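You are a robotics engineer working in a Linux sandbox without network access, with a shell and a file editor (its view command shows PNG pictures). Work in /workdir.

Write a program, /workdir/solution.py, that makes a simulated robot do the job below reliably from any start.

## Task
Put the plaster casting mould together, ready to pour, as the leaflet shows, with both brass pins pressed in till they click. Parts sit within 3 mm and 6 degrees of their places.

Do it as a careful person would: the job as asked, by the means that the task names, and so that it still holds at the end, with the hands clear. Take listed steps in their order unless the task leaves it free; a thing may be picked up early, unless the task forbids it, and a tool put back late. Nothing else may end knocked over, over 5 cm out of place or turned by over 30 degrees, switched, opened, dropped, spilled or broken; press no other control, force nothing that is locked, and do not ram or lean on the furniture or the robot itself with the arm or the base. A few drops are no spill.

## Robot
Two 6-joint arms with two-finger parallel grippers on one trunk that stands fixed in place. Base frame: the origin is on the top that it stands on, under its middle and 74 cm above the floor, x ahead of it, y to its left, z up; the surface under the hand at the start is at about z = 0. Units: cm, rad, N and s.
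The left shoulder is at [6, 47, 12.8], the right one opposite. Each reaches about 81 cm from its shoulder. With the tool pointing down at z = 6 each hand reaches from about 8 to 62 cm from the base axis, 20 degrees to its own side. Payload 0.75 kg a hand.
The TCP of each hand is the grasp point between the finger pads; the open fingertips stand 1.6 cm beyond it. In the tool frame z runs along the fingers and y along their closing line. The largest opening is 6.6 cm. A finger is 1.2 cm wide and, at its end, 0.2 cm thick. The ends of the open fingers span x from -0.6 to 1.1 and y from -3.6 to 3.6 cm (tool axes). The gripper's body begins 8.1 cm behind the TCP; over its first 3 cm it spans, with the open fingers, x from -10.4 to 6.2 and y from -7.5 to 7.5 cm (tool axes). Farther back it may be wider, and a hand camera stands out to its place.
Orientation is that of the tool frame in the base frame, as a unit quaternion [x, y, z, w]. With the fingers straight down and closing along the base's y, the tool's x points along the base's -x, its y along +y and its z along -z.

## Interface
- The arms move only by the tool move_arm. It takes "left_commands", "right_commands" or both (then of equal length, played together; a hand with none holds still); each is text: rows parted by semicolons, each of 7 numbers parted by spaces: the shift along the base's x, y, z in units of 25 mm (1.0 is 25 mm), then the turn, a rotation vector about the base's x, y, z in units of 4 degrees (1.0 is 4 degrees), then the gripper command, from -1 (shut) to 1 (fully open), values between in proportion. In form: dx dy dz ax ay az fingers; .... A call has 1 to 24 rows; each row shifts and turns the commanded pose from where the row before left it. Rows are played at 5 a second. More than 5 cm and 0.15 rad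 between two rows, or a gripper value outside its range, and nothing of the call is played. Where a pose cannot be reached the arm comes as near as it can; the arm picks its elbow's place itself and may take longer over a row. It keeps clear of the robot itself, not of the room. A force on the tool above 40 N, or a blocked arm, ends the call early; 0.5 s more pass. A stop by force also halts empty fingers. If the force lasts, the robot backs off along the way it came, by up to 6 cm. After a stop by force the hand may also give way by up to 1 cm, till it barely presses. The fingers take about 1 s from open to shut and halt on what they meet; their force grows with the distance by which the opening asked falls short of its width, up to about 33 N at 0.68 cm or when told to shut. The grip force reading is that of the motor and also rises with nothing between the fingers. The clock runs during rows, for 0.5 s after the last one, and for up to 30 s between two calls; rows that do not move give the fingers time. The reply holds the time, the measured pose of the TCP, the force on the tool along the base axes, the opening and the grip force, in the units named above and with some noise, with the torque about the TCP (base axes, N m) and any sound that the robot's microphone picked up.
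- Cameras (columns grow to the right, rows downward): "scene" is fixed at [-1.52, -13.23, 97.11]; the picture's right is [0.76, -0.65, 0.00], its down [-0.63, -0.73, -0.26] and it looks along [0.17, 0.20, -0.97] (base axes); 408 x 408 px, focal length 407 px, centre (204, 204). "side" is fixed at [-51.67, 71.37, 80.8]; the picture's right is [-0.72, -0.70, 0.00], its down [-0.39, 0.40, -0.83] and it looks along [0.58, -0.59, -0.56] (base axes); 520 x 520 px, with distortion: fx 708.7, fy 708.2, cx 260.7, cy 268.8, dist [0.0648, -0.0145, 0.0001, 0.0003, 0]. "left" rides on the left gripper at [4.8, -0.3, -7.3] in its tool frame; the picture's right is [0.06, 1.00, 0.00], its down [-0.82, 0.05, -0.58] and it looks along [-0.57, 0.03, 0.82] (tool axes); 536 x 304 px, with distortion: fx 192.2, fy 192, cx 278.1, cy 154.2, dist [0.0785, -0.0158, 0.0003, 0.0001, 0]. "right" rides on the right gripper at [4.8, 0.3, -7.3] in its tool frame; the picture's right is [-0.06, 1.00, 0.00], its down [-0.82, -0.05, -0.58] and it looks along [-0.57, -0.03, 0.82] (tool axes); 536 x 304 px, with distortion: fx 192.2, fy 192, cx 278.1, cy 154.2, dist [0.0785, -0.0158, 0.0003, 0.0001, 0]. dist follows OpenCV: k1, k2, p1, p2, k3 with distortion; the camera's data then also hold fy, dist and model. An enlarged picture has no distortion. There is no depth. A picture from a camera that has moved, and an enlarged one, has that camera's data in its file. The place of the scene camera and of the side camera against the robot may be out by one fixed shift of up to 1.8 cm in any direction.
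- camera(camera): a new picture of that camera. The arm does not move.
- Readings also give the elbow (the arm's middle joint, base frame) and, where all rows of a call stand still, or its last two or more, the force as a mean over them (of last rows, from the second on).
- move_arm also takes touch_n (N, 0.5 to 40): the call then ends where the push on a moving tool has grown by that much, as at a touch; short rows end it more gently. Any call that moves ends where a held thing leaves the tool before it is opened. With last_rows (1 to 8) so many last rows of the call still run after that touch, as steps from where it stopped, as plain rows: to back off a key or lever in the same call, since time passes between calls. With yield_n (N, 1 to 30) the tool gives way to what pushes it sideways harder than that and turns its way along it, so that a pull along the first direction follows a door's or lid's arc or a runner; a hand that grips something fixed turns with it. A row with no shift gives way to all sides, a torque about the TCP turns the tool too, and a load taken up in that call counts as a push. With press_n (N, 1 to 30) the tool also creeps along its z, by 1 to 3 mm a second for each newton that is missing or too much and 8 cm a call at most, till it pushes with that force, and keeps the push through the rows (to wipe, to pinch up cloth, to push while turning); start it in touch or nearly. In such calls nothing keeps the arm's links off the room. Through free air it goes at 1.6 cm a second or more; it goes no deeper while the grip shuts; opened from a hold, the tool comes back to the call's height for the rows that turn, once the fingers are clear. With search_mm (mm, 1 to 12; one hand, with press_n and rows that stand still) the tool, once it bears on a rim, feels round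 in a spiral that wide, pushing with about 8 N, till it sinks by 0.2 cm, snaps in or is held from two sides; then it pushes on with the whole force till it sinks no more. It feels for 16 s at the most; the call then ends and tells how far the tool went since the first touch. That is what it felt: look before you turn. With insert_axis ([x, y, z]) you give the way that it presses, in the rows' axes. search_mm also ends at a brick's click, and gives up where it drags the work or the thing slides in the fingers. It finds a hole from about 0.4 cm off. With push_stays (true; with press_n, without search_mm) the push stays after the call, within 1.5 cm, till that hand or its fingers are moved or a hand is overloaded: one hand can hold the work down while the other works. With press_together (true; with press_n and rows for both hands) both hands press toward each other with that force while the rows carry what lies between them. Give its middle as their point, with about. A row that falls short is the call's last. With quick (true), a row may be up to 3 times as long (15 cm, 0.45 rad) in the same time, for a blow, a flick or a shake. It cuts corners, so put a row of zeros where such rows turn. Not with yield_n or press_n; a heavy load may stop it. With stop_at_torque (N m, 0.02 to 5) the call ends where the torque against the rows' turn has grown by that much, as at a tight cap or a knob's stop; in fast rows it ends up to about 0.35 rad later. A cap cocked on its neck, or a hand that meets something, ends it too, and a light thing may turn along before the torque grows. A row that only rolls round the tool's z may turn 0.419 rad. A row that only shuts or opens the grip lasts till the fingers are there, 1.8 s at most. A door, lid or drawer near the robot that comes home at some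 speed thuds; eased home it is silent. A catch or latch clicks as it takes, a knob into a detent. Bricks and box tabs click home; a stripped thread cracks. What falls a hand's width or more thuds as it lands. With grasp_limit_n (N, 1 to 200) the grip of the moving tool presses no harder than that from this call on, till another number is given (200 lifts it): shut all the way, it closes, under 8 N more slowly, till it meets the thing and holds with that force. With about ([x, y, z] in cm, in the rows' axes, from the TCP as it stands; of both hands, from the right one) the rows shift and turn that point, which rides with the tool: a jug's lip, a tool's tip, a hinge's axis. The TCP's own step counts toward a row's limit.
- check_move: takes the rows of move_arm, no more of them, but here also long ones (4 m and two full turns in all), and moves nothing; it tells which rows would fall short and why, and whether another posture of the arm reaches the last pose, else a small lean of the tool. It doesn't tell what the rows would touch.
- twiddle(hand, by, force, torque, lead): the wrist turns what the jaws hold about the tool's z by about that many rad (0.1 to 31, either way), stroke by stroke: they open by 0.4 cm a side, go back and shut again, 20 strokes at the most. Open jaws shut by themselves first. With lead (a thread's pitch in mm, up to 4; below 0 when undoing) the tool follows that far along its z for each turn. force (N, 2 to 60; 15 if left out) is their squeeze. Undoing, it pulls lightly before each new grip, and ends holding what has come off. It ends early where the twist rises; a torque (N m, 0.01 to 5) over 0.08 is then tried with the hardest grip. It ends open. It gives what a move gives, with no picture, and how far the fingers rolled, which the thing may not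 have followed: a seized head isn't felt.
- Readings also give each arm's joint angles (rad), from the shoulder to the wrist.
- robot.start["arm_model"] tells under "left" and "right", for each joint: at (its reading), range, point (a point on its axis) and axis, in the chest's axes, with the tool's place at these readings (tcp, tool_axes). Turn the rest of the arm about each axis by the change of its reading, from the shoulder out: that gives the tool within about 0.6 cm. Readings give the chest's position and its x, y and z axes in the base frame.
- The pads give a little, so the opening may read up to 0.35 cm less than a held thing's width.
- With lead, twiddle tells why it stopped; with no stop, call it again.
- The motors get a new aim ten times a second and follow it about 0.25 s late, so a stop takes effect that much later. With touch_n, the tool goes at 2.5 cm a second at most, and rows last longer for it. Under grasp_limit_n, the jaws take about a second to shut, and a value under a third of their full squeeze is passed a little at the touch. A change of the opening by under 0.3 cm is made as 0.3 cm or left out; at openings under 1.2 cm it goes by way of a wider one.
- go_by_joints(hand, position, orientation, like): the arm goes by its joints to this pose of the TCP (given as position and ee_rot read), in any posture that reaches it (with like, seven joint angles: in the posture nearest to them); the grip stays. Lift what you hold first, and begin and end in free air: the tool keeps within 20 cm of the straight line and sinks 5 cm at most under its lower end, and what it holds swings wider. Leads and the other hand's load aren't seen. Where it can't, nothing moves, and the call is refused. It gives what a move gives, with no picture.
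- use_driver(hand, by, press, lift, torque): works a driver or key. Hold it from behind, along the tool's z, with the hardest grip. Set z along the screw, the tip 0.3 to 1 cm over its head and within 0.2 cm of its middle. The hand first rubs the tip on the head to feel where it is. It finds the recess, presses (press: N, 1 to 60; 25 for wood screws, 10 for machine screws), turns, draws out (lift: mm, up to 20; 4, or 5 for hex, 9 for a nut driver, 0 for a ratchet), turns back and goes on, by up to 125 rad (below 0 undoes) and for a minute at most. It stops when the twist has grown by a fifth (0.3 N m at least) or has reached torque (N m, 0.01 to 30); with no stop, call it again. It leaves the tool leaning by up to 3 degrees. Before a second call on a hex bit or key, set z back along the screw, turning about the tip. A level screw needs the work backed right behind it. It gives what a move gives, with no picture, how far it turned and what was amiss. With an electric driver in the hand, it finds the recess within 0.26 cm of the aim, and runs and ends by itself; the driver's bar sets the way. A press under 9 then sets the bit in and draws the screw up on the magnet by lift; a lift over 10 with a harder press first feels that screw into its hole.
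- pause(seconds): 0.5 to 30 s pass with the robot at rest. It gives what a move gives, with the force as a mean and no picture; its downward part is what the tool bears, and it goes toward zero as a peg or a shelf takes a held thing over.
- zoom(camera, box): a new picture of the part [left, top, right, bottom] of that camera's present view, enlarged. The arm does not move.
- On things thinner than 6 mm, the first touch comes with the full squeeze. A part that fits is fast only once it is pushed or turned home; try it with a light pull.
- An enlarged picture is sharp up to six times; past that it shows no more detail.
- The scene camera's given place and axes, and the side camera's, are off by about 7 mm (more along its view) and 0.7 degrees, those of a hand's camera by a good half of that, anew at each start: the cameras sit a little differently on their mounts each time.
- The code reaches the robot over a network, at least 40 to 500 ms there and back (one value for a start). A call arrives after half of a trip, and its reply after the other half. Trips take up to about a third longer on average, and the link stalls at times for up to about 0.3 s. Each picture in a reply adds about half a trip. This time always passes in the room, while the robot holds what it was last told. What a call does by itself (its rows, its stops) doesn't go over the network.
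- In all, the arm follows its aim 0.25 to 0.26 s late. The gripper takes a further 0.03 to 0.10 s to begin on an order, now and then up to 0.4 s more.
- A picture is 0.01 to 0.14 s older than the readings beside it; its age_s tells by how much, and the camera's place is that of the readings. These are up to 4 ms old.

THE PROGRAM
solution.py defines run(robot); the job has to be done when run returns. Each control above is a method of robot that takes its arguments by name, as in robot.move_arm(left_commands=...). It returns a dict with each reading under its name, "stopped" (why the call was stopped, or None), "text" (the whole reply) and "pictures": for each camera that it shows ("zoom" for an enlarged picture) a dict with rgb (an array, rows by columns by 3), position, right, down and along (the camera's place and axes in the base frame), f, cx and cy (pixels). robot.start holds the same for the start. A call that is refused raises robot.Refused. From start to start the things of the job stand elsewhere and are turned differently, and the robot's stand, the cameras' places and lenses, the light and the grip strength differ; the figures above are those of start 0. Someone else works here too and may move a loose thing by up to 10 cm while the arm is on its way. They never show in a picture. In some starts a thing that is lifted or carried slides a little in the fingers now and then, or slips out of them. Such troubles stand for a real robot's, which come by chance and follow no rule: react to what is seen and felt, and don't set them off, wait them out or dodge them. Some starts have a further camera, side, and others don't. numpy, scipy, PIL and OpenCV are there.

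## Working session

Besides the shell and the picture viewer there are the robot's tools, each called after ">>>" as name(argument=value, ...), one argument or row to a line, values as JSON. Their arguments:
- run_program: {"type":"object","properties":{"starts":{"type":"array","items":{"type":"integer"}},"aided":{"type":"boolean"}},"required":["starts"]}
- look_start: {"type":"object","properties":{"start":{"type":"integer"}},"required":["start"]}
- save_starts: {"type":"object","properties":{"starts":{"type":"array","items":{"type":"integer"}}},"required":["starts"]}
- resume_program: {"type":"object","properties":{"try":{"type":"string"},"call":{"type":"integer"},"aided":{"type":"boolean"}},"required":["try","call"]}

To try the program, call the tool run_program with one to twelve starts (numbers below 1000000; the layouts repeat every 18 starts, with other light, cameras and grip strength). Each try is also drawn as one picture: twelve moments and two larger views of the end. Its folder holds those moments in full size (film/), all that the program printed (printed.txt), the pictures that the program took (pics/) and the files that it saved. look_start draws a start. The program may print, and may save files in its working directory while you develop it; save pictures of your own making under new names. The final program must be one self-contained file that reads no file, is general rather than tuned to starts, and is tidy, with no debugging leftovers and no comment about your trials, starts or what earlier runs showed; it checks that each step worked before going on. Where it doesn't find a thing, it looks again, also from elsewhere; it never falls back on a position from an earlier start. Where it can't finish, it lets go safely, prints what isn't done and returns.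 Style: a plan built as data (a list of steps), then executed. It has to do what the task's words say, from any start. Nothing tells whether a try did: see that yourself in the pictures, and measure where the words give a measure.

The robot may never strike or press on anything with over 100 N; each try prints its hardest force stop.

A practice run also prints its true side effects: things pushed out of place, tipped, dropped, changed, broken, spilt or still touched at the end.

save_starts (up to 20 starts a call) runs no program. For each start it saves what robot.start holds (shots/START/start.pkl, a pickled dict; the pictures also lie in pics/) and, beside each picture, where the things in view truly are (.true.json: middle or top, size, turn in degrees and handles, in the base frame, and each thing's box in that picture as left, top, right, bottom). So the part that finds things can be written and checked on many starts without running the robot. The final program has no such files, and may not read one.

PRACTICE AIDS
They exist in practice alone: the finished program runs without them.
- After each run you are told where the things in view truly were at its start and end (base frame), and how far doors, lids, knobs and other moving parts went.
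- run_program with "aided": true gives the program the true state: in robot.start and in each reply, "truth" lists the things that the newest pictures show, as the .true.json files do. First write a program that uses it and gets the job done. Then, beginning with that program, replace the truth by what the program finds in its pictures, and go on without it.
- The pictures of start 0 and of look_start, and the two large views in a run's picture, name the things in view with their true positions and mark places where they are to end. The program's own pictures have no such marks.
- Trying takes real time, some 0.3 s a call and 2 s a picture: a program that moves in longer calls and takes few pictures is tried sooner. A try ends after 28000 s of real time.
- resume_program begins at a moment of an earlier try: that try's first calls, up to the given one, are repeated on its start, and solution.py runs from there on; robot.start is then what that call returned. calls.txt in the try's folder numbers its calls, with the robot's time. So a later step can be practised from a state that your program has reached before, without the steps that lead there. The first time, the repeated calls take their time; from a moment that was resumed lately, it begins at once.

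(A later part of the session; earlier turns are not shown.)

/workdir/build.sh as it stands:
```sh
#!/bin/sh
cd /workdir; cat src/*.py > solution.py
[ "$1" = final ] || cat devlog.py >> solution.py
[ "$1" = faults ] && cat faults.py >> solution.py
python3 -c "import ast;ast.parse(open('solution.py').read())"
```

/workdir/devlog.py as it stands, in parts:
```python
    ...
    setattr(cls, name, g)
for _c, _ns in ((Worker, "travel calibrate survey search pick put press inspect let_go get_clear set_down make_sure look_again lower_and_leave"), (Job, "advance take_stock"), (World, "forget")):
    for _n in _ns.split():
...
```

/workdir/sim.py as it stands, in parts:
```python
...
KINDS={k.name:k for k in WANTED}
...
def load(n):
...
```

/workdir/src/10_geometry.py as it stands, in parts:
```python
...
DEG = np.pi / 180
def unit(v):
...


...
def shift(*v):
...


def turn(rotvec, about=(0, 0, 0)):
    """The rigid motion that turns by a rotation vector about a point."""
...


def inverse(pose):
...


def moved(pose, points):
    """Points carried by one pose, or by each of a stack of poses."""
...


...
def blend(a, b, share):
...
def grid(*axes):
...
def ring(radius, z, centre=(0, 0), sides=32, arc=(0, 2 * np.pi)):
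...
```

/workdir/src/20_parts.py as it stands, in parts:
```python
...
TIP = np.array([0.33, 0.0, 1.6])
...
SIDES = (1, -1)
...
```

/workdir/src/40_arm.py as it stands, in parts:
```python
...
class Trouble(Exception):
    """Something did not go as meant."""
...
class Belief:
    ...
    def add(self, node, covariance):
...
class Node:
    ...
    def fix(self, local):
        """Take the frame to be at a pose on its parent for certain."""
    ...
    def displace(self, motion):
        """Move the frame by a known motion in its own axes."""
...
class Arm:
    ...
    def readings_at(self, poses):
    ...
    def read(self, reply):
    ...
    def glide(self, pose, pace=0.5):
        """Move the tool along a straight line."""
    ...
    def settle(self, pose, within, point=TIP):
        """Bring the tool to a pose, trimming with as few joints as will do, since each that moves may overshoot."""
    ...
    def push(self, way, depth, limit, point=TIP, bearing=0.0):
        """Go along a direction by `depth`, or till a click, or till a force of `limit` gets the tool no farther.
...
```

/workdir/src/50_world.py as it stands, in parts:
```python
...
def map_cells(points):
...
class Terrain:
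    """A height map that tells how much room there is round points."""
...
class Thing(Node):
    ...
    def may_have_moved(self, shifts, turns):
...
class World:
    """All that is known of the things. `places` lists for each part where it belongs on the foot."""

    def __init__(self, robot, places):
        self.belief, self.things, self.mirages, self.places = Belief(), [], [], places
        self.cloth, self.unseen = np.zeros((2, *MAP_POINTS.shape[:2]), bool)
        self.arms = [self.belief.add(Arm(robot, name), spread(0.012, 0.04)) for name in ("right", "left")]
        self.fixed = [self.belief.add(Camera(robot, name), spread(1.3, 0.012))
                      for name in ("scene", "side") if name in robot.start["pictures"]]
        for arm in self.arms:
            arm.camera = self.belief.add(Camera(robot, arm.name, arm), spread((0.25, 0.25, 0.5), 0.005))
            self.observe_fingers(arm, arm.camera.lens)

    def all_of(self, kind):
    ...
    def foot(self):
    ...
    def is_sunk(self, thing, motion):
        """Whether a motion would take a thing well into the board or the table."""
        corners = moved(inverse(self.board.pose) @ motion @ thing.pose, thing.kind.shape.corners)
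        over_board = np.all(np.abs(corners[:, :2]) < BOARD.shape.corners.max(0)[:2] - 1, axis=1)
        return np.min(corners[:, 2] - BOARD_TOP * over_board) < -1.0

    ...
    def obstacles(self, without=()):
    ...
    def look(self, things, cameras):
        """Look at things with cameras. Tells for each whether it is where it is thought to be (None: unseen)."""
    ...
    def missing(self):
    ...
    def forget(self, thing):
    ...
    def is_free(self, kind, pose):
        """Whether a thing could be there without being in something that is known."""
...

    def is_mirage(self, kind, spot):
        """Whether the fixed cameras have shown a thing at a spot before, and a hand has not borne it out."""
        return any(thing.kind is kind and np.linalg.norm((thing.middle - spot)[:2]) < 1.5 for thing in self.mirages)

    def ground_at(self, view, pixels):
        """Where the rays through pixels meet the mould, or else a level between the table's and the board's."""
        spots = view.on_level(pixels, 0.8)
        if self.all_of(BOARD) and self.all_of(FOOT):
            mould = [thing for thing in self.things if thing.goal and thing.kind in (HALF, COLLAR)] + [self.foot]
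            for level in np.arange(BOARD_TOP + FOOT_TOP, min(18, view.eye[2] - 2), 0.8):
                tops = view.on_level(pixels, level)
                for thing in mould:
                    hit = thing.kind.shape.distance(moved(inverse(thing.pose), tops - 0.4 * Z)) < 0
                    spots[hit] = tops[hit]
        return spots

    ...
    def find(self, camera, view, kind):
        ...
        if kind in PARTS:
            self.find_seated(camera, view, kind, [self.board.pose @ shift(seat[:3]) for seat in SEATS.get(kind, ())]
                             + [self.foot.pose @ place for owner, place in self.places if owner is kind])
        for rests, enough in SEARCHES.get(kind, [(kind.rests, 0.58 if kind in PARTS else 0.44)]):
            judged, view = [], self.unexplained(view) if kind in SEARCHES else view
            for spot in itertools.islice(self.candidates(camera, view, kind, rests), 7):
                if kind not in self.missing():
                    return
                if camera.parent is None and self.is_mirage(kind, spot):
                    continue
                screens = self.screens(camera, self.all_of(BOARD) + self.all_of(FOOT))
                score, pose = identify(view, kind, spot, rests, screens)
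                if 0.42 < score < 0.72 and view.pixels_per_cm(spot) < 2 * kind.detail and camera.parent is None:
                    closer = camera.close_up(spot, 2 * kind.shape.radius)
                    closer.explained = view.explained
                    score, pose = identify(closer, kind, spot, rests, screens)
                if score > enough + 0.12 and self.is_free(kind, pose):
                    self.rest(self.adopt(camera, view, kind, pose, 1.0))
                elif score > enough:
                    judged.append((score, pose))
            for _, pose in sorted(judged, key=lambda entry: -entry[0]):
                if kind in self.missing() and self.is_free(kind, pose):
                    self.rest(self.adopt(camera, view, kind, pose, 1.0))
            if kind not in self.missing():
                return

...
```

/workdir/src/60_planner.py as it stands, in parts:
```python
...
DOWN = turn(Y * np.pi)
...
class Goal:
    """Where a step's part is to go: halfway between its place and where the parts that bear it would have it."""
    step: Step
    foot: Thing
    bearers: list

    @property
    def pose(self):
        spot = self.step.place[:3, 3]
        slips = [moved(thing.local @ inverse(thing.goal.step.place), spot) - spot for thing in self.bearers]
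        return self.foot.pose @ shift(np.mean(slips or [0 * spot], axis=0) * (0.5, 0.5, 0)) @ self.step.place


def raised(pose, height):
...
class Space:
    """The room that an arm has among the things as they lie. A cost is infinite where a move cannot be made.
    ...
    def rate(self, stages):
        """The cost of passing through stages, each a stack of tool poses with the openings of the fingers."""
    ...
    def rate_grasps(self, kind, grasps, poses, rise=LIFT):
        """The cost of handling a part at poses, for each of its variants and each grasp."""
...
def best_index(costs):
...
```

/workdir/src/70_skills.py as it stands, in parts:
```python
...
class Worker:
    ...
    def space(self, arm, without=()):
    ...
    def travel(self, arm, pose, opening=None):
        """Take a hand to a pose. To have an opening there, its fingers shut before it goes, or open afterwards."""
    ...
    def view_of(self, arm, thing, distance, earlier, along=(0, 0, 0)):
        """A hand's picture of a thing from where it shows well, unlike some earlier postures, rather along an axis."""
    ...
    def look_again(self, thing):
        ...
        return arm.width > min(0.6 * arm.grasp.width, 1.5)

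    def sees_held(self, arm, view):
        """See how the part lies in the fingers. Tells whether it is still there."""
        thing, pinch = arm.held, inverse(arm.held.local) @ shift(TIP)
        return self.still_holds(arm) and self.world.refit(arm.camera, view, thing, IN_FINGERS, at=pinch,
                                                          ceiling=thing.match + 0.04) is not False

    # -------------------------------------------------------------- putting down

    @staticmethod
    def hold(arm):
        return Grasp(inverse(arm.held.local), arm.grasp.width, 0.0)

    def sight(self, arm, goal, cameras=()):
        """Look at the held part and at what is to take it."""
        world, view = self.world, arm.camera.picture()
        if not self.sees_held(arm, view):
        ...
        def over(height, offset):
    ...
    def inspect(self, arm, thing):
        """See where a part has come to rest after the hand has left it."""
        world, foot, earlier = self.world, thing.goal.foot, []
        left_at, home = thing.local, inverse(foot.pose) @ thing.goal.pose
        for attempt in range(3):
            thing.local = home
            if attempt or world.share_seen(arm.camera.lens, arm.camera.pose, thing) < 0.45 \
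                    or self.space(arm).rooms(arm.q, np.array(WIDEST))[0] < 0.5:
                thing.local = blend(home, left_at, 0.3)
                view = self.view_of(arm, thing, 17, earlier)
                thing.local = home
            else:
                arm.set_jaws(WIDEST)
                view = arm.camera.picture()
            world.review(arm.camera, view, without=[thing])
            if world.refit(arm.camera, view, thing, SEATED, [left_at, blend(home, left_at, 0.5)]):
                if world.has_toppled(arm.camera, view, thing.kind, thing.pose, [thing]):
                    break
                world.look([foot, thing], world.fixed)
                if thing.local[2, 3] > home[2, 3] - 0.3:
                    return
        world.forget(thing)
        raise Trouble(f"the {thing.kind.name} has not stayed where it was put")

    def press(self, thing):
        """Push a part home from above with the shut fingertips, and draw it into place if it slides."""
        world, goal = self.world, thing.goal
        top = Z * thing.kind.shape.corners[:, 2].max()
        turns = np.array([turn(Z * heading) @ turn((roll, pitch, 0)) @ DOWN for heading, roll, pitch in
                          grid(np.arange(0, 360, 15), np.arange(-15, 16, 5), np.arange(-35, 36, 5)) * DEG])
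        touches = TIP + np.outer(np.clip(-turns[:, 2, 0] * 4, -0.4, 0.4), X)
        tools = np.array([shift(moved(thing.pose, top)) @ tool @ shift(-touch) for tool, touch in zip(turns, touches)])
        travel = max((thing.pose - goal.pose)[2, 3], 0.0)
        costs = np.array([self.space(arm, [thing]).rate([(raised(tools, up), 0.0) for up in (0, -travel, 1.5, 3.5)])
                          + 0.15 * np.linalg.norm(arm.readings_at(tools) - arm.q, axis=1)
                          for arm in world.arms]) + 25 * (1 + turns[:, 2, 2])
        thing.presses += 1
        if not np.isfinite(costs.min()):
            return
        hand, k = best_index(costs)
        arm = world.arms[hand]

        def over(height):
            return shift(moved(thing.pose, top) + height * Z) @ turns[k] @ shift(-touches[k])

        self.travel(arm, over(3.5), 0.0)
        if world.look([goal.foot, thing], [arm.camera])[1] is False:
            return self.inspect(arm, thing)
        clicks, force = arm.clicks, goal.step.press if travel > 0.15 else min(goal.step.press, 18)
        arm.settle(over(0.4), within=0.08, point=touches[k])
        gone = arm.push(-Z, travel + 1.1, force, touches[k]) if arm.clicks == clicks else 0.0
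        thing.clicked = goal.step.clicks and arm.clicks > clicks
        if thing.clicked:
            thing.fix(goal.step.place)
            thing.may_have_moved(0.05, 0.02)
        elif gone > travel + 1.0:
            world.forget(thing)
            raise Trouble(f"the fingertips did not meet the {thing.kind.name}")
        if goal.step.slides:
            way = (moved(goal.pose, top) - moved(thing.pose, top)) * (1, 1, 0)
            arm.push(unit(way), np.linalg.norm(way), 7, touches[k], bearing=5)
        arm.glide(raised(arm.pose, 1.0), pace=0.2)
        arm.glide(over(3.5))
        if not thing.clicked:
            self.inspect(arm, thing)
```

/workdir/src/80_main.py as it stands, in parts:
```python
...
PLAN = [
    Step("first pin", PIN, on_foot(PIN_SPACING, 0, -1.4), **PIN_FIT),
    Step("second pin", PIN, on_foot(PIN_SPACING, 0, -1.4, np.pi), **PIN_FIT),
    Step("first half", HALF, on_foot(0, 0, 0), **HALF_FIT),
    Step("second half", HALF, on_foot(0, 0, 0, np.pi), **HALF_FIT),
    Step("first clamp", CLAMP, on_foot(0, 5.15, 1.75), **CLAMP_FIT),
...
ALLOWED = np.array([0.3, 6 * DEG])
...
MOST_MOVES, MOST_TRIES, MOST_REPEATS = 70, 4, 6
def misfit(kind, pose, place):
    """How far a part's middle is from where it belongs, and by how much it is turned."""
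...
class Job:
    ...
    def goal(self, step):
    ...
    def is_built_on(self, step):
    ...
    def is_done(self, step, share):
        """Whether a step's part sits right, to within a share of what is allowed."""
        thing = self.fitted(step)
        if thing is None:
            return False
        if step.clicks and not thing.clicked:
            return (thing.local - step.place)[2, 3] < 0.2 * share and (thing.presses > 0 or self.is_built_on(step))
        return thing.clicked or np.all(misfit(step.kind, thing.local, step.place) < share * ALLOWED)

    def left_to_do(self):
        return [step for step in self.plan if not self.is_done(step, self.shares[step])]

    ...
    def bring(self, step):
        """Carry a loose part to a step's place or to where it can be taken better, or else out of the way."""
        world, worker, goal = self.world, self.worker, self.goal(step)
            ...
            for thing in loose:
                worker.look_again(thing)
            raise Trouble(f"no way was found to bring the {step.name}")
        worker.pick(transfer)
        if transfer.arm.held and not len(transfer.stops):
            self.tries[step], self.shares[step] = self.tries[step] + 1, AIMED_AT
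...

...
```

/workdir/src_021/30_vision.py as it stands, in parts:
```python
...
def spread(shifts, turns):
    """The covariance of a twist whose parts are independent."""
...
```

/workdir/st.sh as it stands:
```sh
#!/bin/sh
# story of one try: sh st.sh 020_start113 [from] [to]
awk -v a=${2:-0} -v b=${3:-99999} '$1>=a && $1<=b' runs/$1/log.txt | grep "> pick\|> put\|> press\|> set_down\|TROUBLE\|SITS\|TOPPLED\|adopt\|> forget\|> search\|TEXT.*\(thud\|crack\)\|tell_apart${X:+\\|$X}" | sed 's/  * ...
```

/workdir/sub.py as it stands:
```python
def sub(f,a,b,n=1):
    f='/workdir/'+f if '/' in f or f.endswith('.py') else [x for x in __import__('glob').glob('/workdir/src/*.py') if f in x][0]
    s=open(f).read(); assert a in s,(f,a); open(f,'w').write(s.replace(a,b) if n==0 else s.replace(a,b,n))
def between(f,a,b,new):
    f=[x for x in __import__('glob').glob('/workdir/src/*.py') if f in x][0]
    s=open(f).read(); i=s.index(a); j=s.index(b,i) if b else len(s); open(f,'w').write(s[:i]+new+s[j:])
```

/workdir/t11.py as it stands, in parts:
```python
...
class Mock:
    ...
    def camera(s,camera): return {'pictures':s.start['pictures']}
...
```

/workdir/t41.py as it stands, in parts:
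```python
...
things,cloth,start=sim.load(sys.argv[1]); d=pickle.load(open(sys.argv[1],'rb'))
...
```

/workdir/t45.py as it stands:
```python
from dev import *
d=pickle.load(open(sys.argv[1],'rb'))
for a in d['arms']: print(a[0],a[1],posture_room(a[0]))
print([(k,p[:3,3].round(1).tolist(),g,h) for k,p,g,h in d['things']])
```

```bash
cd /workdir && cat > e1.py <<'EOF'
from sub import *
between('70_','        clicks, force = arm.clicks','        if goal.step.slides:','''        clicks = arm.clicks
        arm.settle(over(0.4), within=0.08, point=touches[k])
        if arm.clicks == clicks:
            arm.push(-Z, travel + 1.1, goal.step.press, touches[k])
        felt = (moved(arm.pose, touches[k]) - moved(goal.pose, top))[2]
        thing.clicked = goal.step.clicks and (arm.clicks > clicks or (abs(felt) < 0.25 and thing.presses > 1))
        if thing.clicked:
            thing.fix(goal.step.place)
            thing.may_have_moved(0.05, 0.02)
        elif felt < -0.55:
            world.forget(thing)
            raise Trouble(f"the fingertips did not meet the {thing.kind.name}")
        else:
            thing.displace(shift(0, 0, max(felt, 0.0) - travel))
''')
sub('70_','''        """Push a part home from above with the shut fingertips, and draw it into place if it slides."""''',
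'''        """Push a part home from above with the shut fingertips, and draw it into place if it slides.

        A pin that gives no click counts as home only once a further press feels it to be.
        """''')
sub('70_','''        left_at, home = thing.local, inverse(foot.pose) @ thing.goal.pose
        for attempt in range(3):
            thing.local = home
''','''        left_at, home = thing.local, inverse(foot.pose) @ thing.goal.pose
        likely = raised(home, thing.goal.step.drops[0])
        for attempt in range(3):
            thing.local = likely
''')
sub('70_','''                thing.local = blend(home, left_at, 0.3)
                view = self.view_of(arm, thing, 17, earlier)
                thing.local = home
''','''                thing.local = blend(likely, left_at, 0.3)
                view = self.view_of(arm, thing, 17, earlier)
                thing.local = likely
''')
sub('70_','[left_at, blend(home, left_at, 0.5)]','[left_at, blend(likely, left_at, 0.5)]')
between('80_','        if step.clicks and not thing.clicked:','    def left_to_do','''        if step.clicks:
            return thing.clicked or self.is_built_on(step)
        return np.all(misfit(step.kind, thing.local, step.place) < share * ALLOWED)

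''')
EOF
python3 e1.py; sh st.sh 023_start204 | cut -c1-200 | tail -60
```

```text
15 adopt pin@[44.2 17.8 1.2] tilt 87
21 adopt pin@[35.1 -13.4 0.3] tilt 88
48 (pin@[44.3 16.5 1.8] cost 4.7 left lean 61 w1.2 )
72 > put left G([55.87 -2.29 2.6 ])
103 SITS first pin [0.2 -0.4 5.6] 0.6deg TRUE [-0. 0. 5.] t1
103 > press pin@[55.9 -2.2 5.2]
129 SITS first pin [0. 0. 0.] 0.0deg TRUE [-0. 0. 0.] t1
129 (funnel@[39.6 -13.9 3.6] cost 9.8 left lean 45 w5.45 stop P([52. 18.4 1.2]
147 > set_down left 14 poses
167 (pin@[35.5 -14.1 0.6] cost 2.3 right lean 70 w1.2 )
187 > put right G([55.8 -13.09 2.6 ])
216 SITS second pin [-0.2 -0.2 6.4] 0.2deg TRUE [-0. 1. 6.] t179
216 > press pin@[55.9 -13.1 5.2]
231 SITS second pin [0. 0. 0.] 0.0deg TRUE [-0. 1. -0.] t180
231 (half@[61.5 -32.6 6.3] cost 5.5 right lean 20 w5.2 stop P([51.8 -34.1 1.2]
255 > set_down right 9 poses
271 (half@[51.9 -30.4 6.3] cost 0.5 right lean 60 w5.2 )
289 > put right G([55.88 -7.66 3.99])
340 SITS first half [0.7 -0.7 0.2] 0.3deg TRUE [0. 0. -0.] t0
340 (half@[61.7 8.4 6.3] cost 17.9 left lean 40 w2.6 stop P([54.7 12.4 1.2]
358 > set_down left 1 poses
381 (half@[53. 9.2 6.3] cost 6.2 right lean 60 w5.2 )
397 > put right G([55.9 -7.69 3.99])
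447 SITS second half [0.5 0.7 -0.2] 0.2deg TRUE [0. 1. 0.] t0
447 (clamp@[42. -26.1 3.2] cost 0.6 right lean 30 w3.1 )
461 > put right G([50.76 -7.67 5.75])
501 SITS first clamp [-0.4 -1. -0.3] 0.3deg TRUE [-0. -0. 0.] t0
501 (clamp@[40.3 -46.9 0.9] cost 20.7 right lean 105 w3.1 stop P([45.9 -26.6 2.1]
517 > set_down right 181 poses
518 TROUBLE the right arm  1 (right hand): the held thing left the tool
519 > forget clamp@[40.5 -46.9 5. ]
528 tell_apart scene clamp@[40.8 -44.4 1. ] [-0.24 -0.97 -0.01] -> [-0.24 -0.97 -0.01] 
528 adopt clamp@[40.8 -44.4 1. ] tilt 91
528 (clamp@[40.7 -44.4 0.9] cost 15.4 right lean 90 w4.0 stop P([44.2 -33.7 2.8]
533 > forget clamp@[40.7 -44.4 0.9]
533 TROUBLE the clamp is not where it was thought to be
548 tell_apart side clamp@[51.1 -7.3 8.1] [-0.01 -0.01 1. ] -> [-0.01 -0.01 1. ] ambiguous
548 adopt clamp@[51.1 -7.3 8.1] tilt 1
554 > forget clamp@[52.7 -4.5 10.6]
554 TROUBLE the clamp is not where it was thought to be
565 tell_apart scene clamp@[53.3 -6. 15.8] [0.38 0.16 0.91] -> [0.38 0.16 0.91] ambiguous
565 adopt clamp@[53.3 -6. 15.8] tilt 25
569 > forget clamp@[53.2 -6.1 15.5]
569 TROUBLE the clamp is not where it was thought to be
583 tell_apart side clamp@[51.1 -7.3 8.1] [-0.01 -0.02 1. ] -> [-0.01 -0.02 1. ] ambiguous
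583 adopt clamp@[51.1 -7.3 8.1] tilt 1
588 > forget clamp@[52.7 -4.5 10.6]
588 TROUBLE the clamp is not where it was thought to be
604 tell_apart side clamp@[51.1 -7.4 8.1] [-0.02 -0.01 1. ] -> [-0.02 -0.01 1. ] ambiguous
604 adopt clamp@[51.1 -7.4 8.1] tilt 1
609 > forget clamp@[52.7 -4.5 10.5]
609 TROUBLE the clamp is not where it was thought to be
620 tell_apart scene clamp@[52.7 -6.8 11.8] [-0.01 1. 0. ] -> [-0.05 -0.01 1. ] ambiguous
620 adopt clamp@[52.7 -6.8 11.8] tilt 3
624 > forget clamp@[53.5 -6.4 13.3]
624 TROUBLE the clamp is not where it was thought to be
639 tell_apart side clamp@[51. -7.5 8. ] [0.01 0.01 1. ] -> [0.01 0.01 1. ] ambiguous
639 adopt clamp@[51. -7.5 8. ] tilt 1
644 > forget clamp@[52.6 -4.9 10.4]
644 TROUBLE the clamp is not where it was thought to be
```

```bash
cd /workdir && cat > e1.py <<'EOF'
from sub import *
sub('50_','BOARD_TOP * over_board) < -1.0','BOARD_TOP * over_board) < -1.6')
between('50_','    def is_mirage','    def ground_at','''    def is_new(self, camera, kind, pose):
        """Whether a thing seen at a pose has room there, and is in line with no known one and no mirage."""
        eye, known = camera.pose[:3, 3], self.things + self.mirages * (camera.parent is None)
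        ray = unit(moved(pose, kind.shape.centre) - eye)
        misses = [np.linalg.norm(np.cross(thing.middle - eye, ray)) for thing in known if thing.kind is kind]
        return min(misses, default=np.inf) > min(kind.shape.radius / 2, 2.0) and self.is_free(kind, pose)

''')
sub('50_','''                if camera.parent is None and self.is_mirage(kind, spot):
                    continue
''','')
sub('50_','if score > enough + 0.12 and self.is_free(kind, pose):','if score > enough + 0.12 and self.is_new(camera, kind, pose):')
sub('50_','if kind in self.missing() and self.is_free(kind, pose):','if kind in self.missing() and self.is_new(camera, kind, pose):')
sub('50_','''    """All that is known of the things. `places` lists for each part where it belongs on the foot."""''',
'''    """All that is known of the things. `places` lists for each part where it belongs on the foot.

    A mirage is a thing that the fixed cameras have shown and that a hand has not borne out.
    """''')
EOF
python3 e1.py; python3 t41.py runs/023_start203/world0135.pkl pin 1; python3 t45.py runs/023_start203/world0135.pkl; cat sim.py | head -80
```

```text
[10.13 -5.18  1.79] in board [ 2.91 -9.5   1.79] axis [-0.07  1.    0.01]
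[ 1.27  0.36  1.55  0.26  1.33 -1.96] [-0.03 -0.01  0.01  0.08  0.02 -0.04] 0.052437506084064056
[-0.45 -0.02  1.2   0.    1.95 -0.45] [-0.02 -0.01  0.    0.05  0.04 -0.  ] 0.17286393446801696
[('foot', [16.3, -12.5, 1.2], None, None), ('board', [19.6, -2.2, -0.0], None, None), ('leaflet', [48.6, -2.2, 0.1], None, None), ('funnel', [31.5, -14.9, 1.3], None, None), ('half', [14.7, -21.3, 1.2], None, None), ('half', [19.7, 24.0, 1.2], None, None), ('collar', [28.1, -26.8, 1.2], None, None), ('clamp', [21.5, 14.8, 1.2], None, None), ('clamp', [8.9, 14.1, 1.3], None, None), ('pin', [21.7, -12.3, 2.6], 'first pin', None), ('pin', [8.1, -5.3, 1.8], None, None)]
"""Offline planner simulation: perfect sight and execution, with some noise.  python3 sim.py [seed=N] [v] layouts..."""
from dev import *
import dev,time,types
KINDS={k.name:k for k in WANTED}
VERB='v' in sys.argv; SEED=int(([a[5:] for a in sys.argv if a.startswith('seed=')] or [0])[0])
class Refused(Exception): pass
def load(n):
    if str(n).endswith('.pkl'):
        d=pickle.load(open(n,'rb')); start=pickle.load(open('w/world25.pkl','rb'))[2]
        return [(k,p) for k,p,g,h in d['things']],d['cloth'].astype(np.float32),start
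    return pickle.load(open(f'w/world{n}.pkl','rb'))
def why(sp,tool,g,rise):
    P=np.array([backed(tool,b) for b in (0,1.5,3,5)]+[raised(tool,u) for u in (rise/2,rise)]); q=sp.arm.readings_at(P)
    f,b=sp.rooms(q,np.array([g.opening]*4+[g.width]*2)); r=np.minimum(q-JOINT_RANGE[:,0],JOINT_RANGE[:,1]-q).min(0)
    return f"(tilt{np.degrees(np.arccos(-tool[2,2])):.0f} f{f.min():.2f}@{f.argmin()} b{b.min():.1f} q{r.argmin()+1}:{r.min():.2f} s{strain(q).max():.1f})"
def simulate(n,seed):
    things,cloth,start=load(n); rng=np.random.default_rng([seed,n if isinstance(n,int) else 0]); robot=types.SimpleNamespace(start=start,Refused=Refused)
    job=Job(robot,PLAN); w=job.world; w.heaps=lambda:cloth; OUT=[]
    jit=shift(rng.normal(0,1.0,3)*(1,1,0)) if seed else np.eye(4)
    for k,p in things: w.things.append(w.belief.add(Thing(KINDS[k],jit@p),spread(.1,.01)))
    w.arms[0].calibrated=True
    if 'scatter' in sys.argv:
        parts=[t for t in w.things if t.kind in PARTS]; w.things=[t for t in w.things if t.kind not in PARTS]
        for kind in (HALF,HALF,FUNNEL,COLLAR,CLAMP,CLAMP,PIN,PIN):
            rests={HALF:kind.rests[:1],COLLAR:kind.rests[:1],FUNNEL:kind.rests[:2],CLAMP:kind.rests[:3],PIN:kind.rests[:1]}[kind]
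            H=w.obstacles(); lying=list(resting_poses(kind,[rests[rng.integers(len(rests))]],5*DEG))
            while True:
                p=shift(moved(w.board.pose,rng.uniform((-38,-16,0),(38,18,0))))@lying[rng.integers(len(lying))]; p[2,3]-=moved(p,kind.shape.corners)[:,2].min()
                pts=moved(p,np.vstack([kind.shape.corners,kind.shape.points,kind.shape.inner])); h=H[map_cells(np.vstack([pts+d for d in (.3*X,-.3*X,.3*Y,-.3*Y)]))]
                if np.ptp(h)<.1 and h.max()<1.4: break
            w.things.append(w.belief.add(Thing(kind,raised(p,h.max())),spread(.1,.01)))
    if len(w.all_of(PIN))<2 and str(n)=='24': w.things.append(w.belief.add(Thing(PIN,shift(35.4,-14,.6)@turn(Z*rng.uniform(0,3))@turn(Y*np.pi/2)@shift(0,0,-2)),spread(.1,.01)))
    for a in w.arms:
        a.camera.local=frame(np.c_[unit((0,1,0)),unit((-.82,0,-.575)),unit((-.575,0,.82))],(4.8,0,-7.3)); a.calibrated=True; a.q=a.aim=PARKED
        if seed: a.offsets=rng.normal(0,1,6)*np.array([.008,.008,.008,.03,.03,.03])
    def follow(self,corners,pace=1): self.q=self.aim=np.array(corners[-1])
    def push(self,way,depth,limit,point=TIP,bearing=0):
        if limit>10 and not self.held: depth-=.7
        if self.held and way[2]==-1:
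            low=moved(self.held.pose,self.held.kind.shape.corners)[:,2].min()
            if limit==4: depth=min(depth,low-BOARD_TOP)
            else:
                g=S['goal']; depth=min(depth,(self.held.pose-g.pose)[2,3])
        self.q=self.aim=self.readings_at(shift(depth*way)@self.pose); self.clicks+=limit>20; return depth
    Arm.send=lambda *a,**k:None
    def jaws(self,o): self.width=self.held.kind and self.grasp.width if self.held else S.get('w',0) if o==0 else min(o,WIDEST)
    def settle(self,pose,within,point=TIP): self.glide(pose)
    S={}; Arm.follow,Arm.push,Arm.set_jaws,Arm.settle=follow,push,jaws,settle; Arm.take_over=lambda s,r:None
    Camera.picture=lambda s:None
    World.observe=lambda *a,**k:True; World.review=lambda *a,**k:[]; World.observe_fingers=lambda *a:None; World.look=lambda s,t,c:[True]*len(t)
    World.has_toppled=lambda *a:False; Worker.make_sure=Worker.look_again=lambda *a:None
    def refit(self,camera,view,thing,leeways,guesses=(),at=None,ceiling=1):
        if leeways is IN_FINGERS and seed and S.pop('fresh',0):
            thing.local=shift(TIP)@twisted(rng.normal(0,1,6)*np.array([.08,.05,.1,.015,.04,.015]),np.zeros(3))@shift(-TIP)@thing.local
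        return True
    World.refit=refit
    Worker.survey=lambda s:[s.park(a) for a in w.arms]; Worker.search=lambda *a:None; Worker.get_ready=lambda s:None
    def pick(self,t,*a,**k):
        S['w']=t.grasp.width; S['fresh']=1
        OUT.append(f"{t.thing.kind.name[:2]}:{t.arm.name[0]}{np.degrees(np.arccos(-t.grasp.pose[2,2])):.0f}w{t.grasp.width:.0f}c{t.cost:.1f}{'>' if len(t.stops) else ''}")
        if VERB: OUT.append(why(self.space(t.arm,[t.thing]),t.thing.pose@t.variant@t.grasp.pose,t.grasp,LIFT))
        return PICK(self,t,*a,**k)
    def put(self,arm,goal):
        S['goal']=goal
        if VERB:
            c=self.space(arm).rate_goal(goal.step.kind,[self.hold(arm)],goal)[...,0]; d,v=best_index(c); d=goal.step.drops[d]
            OUT.append(f'put d{d} '+why(self.space(arm),raised(goal.pose,d)@variants(goal.step.kind)[v]@self.hold(arm).pose,arm.grasp,goal.step.rise-d)+'\n   ')
        return PUT(self,arm,goal)
    Worker.pick,Worker.put=pick,put
    dev.print=lambda *a:(m:="["+" ".join(map(str,a)).replace("Looking afresh, since ","")+"]") in OUT[-1:] or OUT.append(m)
    t0=time.time()
    try: job.carry_out()
    except (GiveUp,Trouble) as e: OUT.append(f'GIVEUP')
    if 'brief' in sys.argv: OUT=[o for o in OUT if o[0] in '[G' or float(o.split('c')[-1].strip('>'))>(16 if o[-1]=='>' else 7)]+[f'n={sum(o[2]==":" for o in OUT)}']
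    for st in job.left_to_do()[:1]: OUT+=[f"{t.kind.name} {t.middle} z{t.pose[:3,2]} x{t.pose[:3,0]}" for t in w.all_of(st.kind) if not t.goal]
    print(n,f'({n%18 if isinstance(n,int) else ""}) s{seed} {time.time()-t0:.0f}s',' '.join(OUT),flush=True)
    return job
PICK,PUT=Worker.pick,Worker.put
if __name__=='__main__':
    for a in sys.argv[1:]:
```

```bash
cd /workdir && ls runs/023_start203/ | grep -v "^o0\|world" ; ls runs/023_start203/film; ls runs/023_start203/o0*pin* | tail -5
```

```text
calls.txt
film
film.png
log.txt
pics
printed.txt
rec.pkl
solution.py
00_0s.png
01_34s.png
02_65s.png
03_95s.png
04_124s.png
05_144s.png
06_182s.png
07_213s.png
08_274s.png
09_313s.png
10_332s.png
11_392s.png
runs/023_start203/o0138_pin.jpg
runs/023_start203/o0139_pin.jpg
runs/023_start203/o0147_pin.jpg
runs/023_start203/o0148_pin.jpg
runs/023_start203/o0149_pin.jpg
```

View /workdir/runs/023_start203/film/11_392s.png

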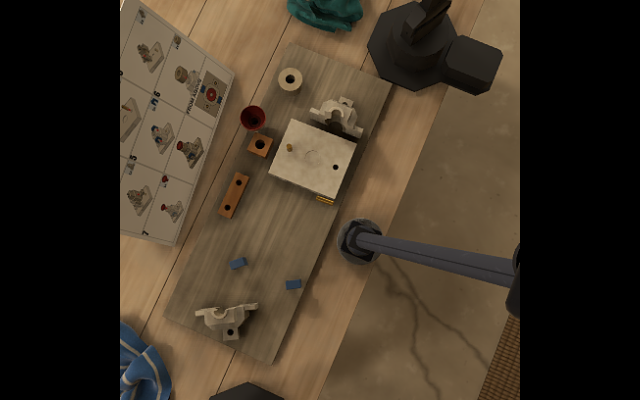

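```bash
cd /workdir && cat > e1.py <<'EOF'
from sub import *
s=open('src/60_planner.py').read()
s+='''

def fingertips_down(heading, roll, pitch):
    """A pose of the shut fingers in which their lowest spot is at the origin."""
    tool = turn(Z * heading) @ turn((roll, pitch, 0)) @ DOWN
    return tool @ shift(X * np.clip(4 * tool[2, 0], -0.4, 0.4) - TIP)


TOUCHES = np.array([fingertips_down(*angles) for angles in
                    grid(np.arange(0, 360, 15), np.arange(-15, 16, 5), np.arange(-35, 36, 5)) * DEG])


def plan_touch(world, thing, spots):
    """The best way for shut fingertips to pass through spots on and over a thing: its cost, the arm and the touch."""
    terrain, stages = Terrain(world.obstacles([thing])), [(shift(spot) @ TOUCHES, 0.0) for spot in spots]
    costs = np.array([Space(arm, terrain).rate(stages) + 25 * (1 + TOUCHES[:, 2, 2])
                      + 0.15 * np.linalg.norm(arm.readings_at(stages[0][0]) - arm.q, axis=1) for arm in world.arms])
    hand, touch = best_index(costs)
    return costs.min(), world.arms[hand], TOUCHES[touch]


def plan_drag(world, thing):
    """The best way to draw a low part to where it is easier to take: the arm, the touch and the shift; or None."""
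    kind, heights = thing.kind, world.obstacles([thing])
    spaces, options = [Space(arm, Terrain(heights)) for arm in world.arms], []

    def hardship(way):
        return min(space.rate_grasps(kind, kind.grasps, shift(way) @ thing.pose).min() for space in spaces)

    rolls = kind.is_round and abs(thing.pose[2, 2]) < 0.5
    headings = np.outer(SIDES, unit(thing.pose[:3, 2] * (1, 1, 0))) if rolls else ring(1, 0, sides=8)
    for way in (distance * heading for distance in (2, 4, 7, 10) for heading in headings):
        track = moved(thing.pose, kind.shape.inner) + np.linspace(0, way, 12)[:, None]
        if np.mean(heights[map_cells(track)] > track[..., 2]) < 0.05 and hardship(way) < hardship(0 * way) - 2:
            cost, arm, touch = plan_touch(world, thing, thing.top + np.array([0 * Z, 3.5 * Z, way, way + 2 * Z]))
            options.append((cost + hardship(way) + 0.4 * np.linalg.norm(way), (arm, touch, way)))
    cost, drag = min(options, key=lambda option: option[0], default=(np.inf, None))
    return drag if np.isfinite(cost) and thing.top[2] - thing.bottom < 3.5 else None
'''
open('src/60_planner.py','w').write(s)
sub('50_','''    @property
    def item(self):''','''    @property
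    def top(self):
        points = moved(self.pose, self.kind.shape.points)
        return points[np.argmax(points[:, 2] - 0.2 * np.linalg.norm((points - self.middle)[:, :2], axis=1))]

    @property
    def item(self):''')
between('70_','        turns = np.array([turn(Z * heading)','        if world.look([goal.foot, thing], [arm.camera])[1]','''        travel = max((thing.pose - goal.pose)[2, 3], 0.0)
        cost, arm, touch = plan_touch(world, thing, moved(thing.pose, top) + np.outer((0, -travel, 1.5, 3.5), Z))
        point, thing.presses = inverse(touch)[:3, 3], thing.presses + 1
        if not np.isfinite(cost):
            return

        def over(height):
            return shift(moved(thing.pose, top) + height * Z) @ touch

        self.travel(arm, over(3.5), 0.0)
''')
sub('70_','touches[k]','point',0)
sub('70_','point=point','point=point',0)
sub('70_','''    # -------------------------------------------------------------- putting down
''','''    def drag(self, thing, arm, touch, way):
        """Draw a part along by the shut fingertips on its top."""
        point = inverse(touch)[:3, 3]
        self.travel(arm, shift(thing.top + 3.5 * Z) @ touch, 0.0)
        self.world.look([self.world.foot, thing], [arm.camera])
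        arm.settle(shift(thing.top + 0.4 * Z) @ touch, 0.08, point)
        arm.push(-Z, 0.7, 4, point)
        gone = arm.push(unit(way), np.linalg.norm(way), 9, point, bearing=4)
        thing.local = shift(gone * unit(way)) @ thing.local
        thing.may_have_moved((0.5, 0.5, 0.05), (0.02, 0.02, 0.15))
        arm.glide(raised(arm.pose, 2.0), pace=0.2)
        self.look_again(thing)

    # -------------------------------------------------------------- putting down
''')
sub('80_','''                worker.look_again(thing)
            raise''','''                worker.look_again(thing)
                if drag := plan_drag(world, thing):
                    return worker.drag(thing, *drag)
            raise''')
sub('devlog.py','make_sure look_again','make_sure look_again drag')
EOF
python3 e1.py; sed -n '/def press/,$p' src/70_skills.py; grep -n "def ring" -A8 src/10_geometry.py; grep -n "class Shape" -A50 src/10_geometry.py
cat > t46.py <<'EOF'
from dev import *
import sim,types,time
things,cloth,start=sim.load(sys.argv[1]); d=pickle.load(open(sys.argv[1],'rb'))
job=Job(types.SimpleNamespace(start=start,Refused=Exception),PLAN); w=job.world; w.heaps=lambda:cloth
for k,p in things: w.things.append(w.belief.add(Thing(sim.KINDS[k],p),spread(.1,.01)))
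for a,(q,o,*_) in zip(w.arms,d['arms']): a.calibrated=True; a.q=q; a.offsets=o
t=w.all_of(sim.KINDS[sys.argv[2]])[int(sys.argv[3])]; t0=time.time(); r=plan_drag(w,t); print(t.middle,t.top,time.time()-t0)
if r: print(r[0].name,r[1],r[2])
EOF
python3 t46.py runs/023_start203/world0135.pkl pin 1
```

```text
    def press(self, thing):
        """Push a part home from above with the shut fingertips, and draw it into place if it slides.

        A pin that gives no click counts as home only once a further press feels it to be.
        """
        world, goal = self.world, thing.goal
        top = Z * thing.kind.shape.corners[:, 2].max()
        travel = max((thing.pose - goal.pose)[2, 3], 0.0)
        cost, arm, touch = plan_touch(world, thing, moved(thing.pose, top) + np.outer((0, -travel, 1.5, 3.5), Z))
        point, thing.presses = inverse(touch)[:3, 3], thing.presses + 1
        if not np.isfinite(cost):
            return

        def over(height):
            return shift(moved(thing.pose, top) + height * Z) @ touch

        self.travel(arm, over(3.5), 0.0)
        if world.look([goal.foot, thing], [arm.camera])[1] is False:
            return self.inspect(arm, thing)
        clicks = arm.clicks
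        arm.settle(over(0.4), within=0.08, point=point)
        if arm.clicks == clicks:
            arm.push(-Z, travel + 1.1, goal.step.press, point)
        felt = (moved(arm.pose, point) - moved(goal.pose, top))[2]
        thing.clicked = goal.step.clicks and (arm.clicks > clicks or (abs(felt) < 0.25 and thing.presses > 1))
        if thing.clicked:
            thing.fix(goal.step.place)
            thing.may_have_moved(0.05, 0.02)
        elif felt < -0.55:
            world.forget(thing)
            raise Trouble(f"the fingertips did not meet the {thing.kind.name}")
        else:
            thing.displace(shift(0, 0, max(felt, 0.0) - travel))
        if goal.step.slides:
            way = (moved(goal.pose, top) - moved(thing.pose, top)) * (1, 1, 0)
            arm.push(unit(way), np.linalg.norm(way), 7, point, bearing=5)
        arm.glide(raised(arm.pose, 1.0), pace=0.2)
        arm.glide(over(3.5))
        if not thing.clicked:
            self.inspect(arm, thing)
108:def ring(radius, z, centre=(0, 0), sides=32, arc=(0, 2 * np.pi)):
109-    a = np.linspace(*arc, sides + 1)
110-    return np.c_[centre[0] + radius * np.cos(a), centre[1] + radius * np.sin(a), np.full(sides + 1, z)]
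111-
112-
113-def lathe(profile, **how):
114-    return np.vstack([ring(radius, z, **how) for radius, z in profile])
115-
116-
122:class Shape:
123-    """A union of convex solids, with sample points on the edges that a camera can see.
124-
125-    `lines` are further edges (rims of holes), each a polyline with the normal of the face
126-    that it lies in; `hollow` tells which edge points of the solids are cut away; lines that lie
127-    deep inside show through the `mouth`, a level circle given by its radius and height.
128-    """
129-
130-    def __init__(self, solids, lines=(), hollow=None, mouth=None, step=0.3):
131-        hulls = [ConvexHull(np.unique(np.round(s, 6), axis=0)) for s in solids]
132-        self.solids = [h.points[h.vertices] for h in hulls]
133-        self.planes = [h.equations[np.unique(np.round(h.equations, 4) + 0.0, axis=0, return_index=True)[1]]
134-                       for h in hulls]
135-        self.corners = np.vstack(self.solids)
136-        self.centre = (self.corners.min(0) + self.corners.max(0)) / 2
137-        self.radius = np.linalg.norm(self.corners - self.centre, axis=1).max()
138-        rows = np.vstack([self._edge_samples(hull, k, step) for k, hull in enumerate(hulls)])
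139-        if hollow:
140-            rows = rows[~hollow(rows[:, :3])]
141-        for line, normal in lines:
142-            for a, b in zip(line[:-1], line[1:]):
143-                rows = np.vstack([rows, self._samples(a, b, normal, normal, True, step)])
144-        self.points, self.tangents, self.left, self.right = np.split(rows[:, :12], 4, axis=1)
145-        self.sharp, self.lengths = rows[:, 12] > 0, rows[:, 13]
146-        self.mouth, self.sunk = mouth, self.distance(self.points) < -0.2
147-        dice = np.random.default_rng(0)
148-        shares = np.array([h.volume for h in hulls]) / sum(h.volume for h in hulls)
149-        self.inner = np.vstack([dice.dirichlet(np.full(len(s), 3 / len(s)), int(60 * share) + 1) @ s
150-                                for s, share in zip(self.solids, shares)])
151-        cloud = dice.uniform(self.corners.min(0) - 1, self.corners.max(0) + 1, (4000, 3))
152-        self.outer = cloud[np.abs(self.distance(cloud) - 0.5) < 0.2][:200]
153-
154-    @staticmethod
155-    def _samples(a, b, left, right, sharp, step):
156-        points = along_line(a, b, step)
157-        rest = np.r_[unit(b - a), left, right, sharp, np.linalg.norm(b - a) / len(points)]
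158-        return np.c_[points, np.tile(rest, (len(points), 1))]
159-
160-    def _edge_samples(self, hull, index, step):
161-        rows = []
162-        for i, j in ((i, j) for i, near in enumerate(hull.neighbors) for j in near if j > i):
163-            left, right = hull.equations[[i, j], :3]
164-            if left @ right < 0.9999:
165-                a, b = hull.points[np.intersect1d(hull.simplices[i], hull.simplices[j])]
166-                rows.append(self._samples(a, b, left, right, left @ right < 0.93, step))
167-        rows = np.vstack(rows)
168-        others = self.planes[:index] + self.planes[index + 1:]
169-        if not others:
170-            return rows
171-        points, left, right = rows[:, :3], rows[:, 6:9].copy(), rows[:, 9:12].copy()
172-        faces = []
[10.13 -5.18  1.79] [10.12 -5.18  2.39] 0.8874359130859375
left [[-0.71 -0.5  -0.5   0.75]
 [-0.41  0.87 -0.29  0.43]
 [ 0.57  0.   -0.82  1.35]
 [ 0.    0.    0.    1.  ]] [9.97 0.74 0.  ]
```

```bash
cd /workdir && cat > e1.py <<'EOF'
from sub import *
sub('80_','if drag := plan_drag(world, thing):','if thing.shunts < MOST_REPEATS and (drag := plan_drag(world, thing)):')
sub('70_','''        thing.local = shift(gone * unit(way)) @ thing.local
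''','''        thing.local, thing.shunts = shift(gone * unit(way)) @ thing.local, thing.shunts + 1
''')
sub('70_','arm.settle(over(0.4), within=0.08, point=point)','arm.settle(over(0.4), 0.08, point)')
EOF
python3 e1.py; sh build.sh; cat p2.sh; (timeout 500 python3 sim.py brief 25 24 3 7 2>&1 | tail -8 | cut -c1-250)
```

```text
(OMP_NUM_THREADS=1 OPENBLAS_NUM_THREADS=1 python3 "$@" 25 12 13 17 18 19 > w/a.txt 2>&1 & OMP_NUM_THREADS=1 OPENBLAS_NUM_THREADS=1 python3 "$@" 22 24 27 28 29 34 > w/b.txt 2>&1; wait); cat w/a.txt w/b.txt
                                          ~~~~~~~~^^^^^^^^^^^^^^^^^^^^^^^^^^^^^^^^^^^
  File "/workdir/sim.py", line 17, in simulate
    things,cloth,start=load(n); rng=np.random.default_rng([seed,n if isinstance(n,int) else 0]); robot=types.SimpleNamespace(start=start,Refused=Refused)
                       ~~~~^^^
  File "/workdir/sim.py", line 11, in load
    return pickle.load(open(f'w/world{n}.pkl','rb'))
                       ~~~~^^^^^^^^^^^^^^^^^^^^^^^^
FileNotFoundError: [Errno 2] No such file or directory: 'w/world3.pkl'
```

```bash
cd /workdir && sh p2.sh sim.py brief seed=3 2>&1 | cut -c1-200
```

```text
25 (7) s3 14s n=9
12 (12) s3 22s n=11
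13 (13) s3 19s cl:l28w3c8.7 n=10
17 (17) s3 14s ha:r70w5c8.7 cl:r32w3c12.4 n=8
18 (0) s3 14s cl:l32w3c8.2 n=9
19 (1) s3 26s pi:l80w1c8.6 n=11
22 (4) s3 24s cl:l90w2c7.9 n=11
24 (6) s3 84s ha:l40w3c16.6> cl:r105w3c16.7> n=13
27 (9) s3 27s n=12
28 (10) s3 19s n=11
29 (11) s3 21s pi:r54w1c9.1 n=10
34 (16) s3 7s n=8
```

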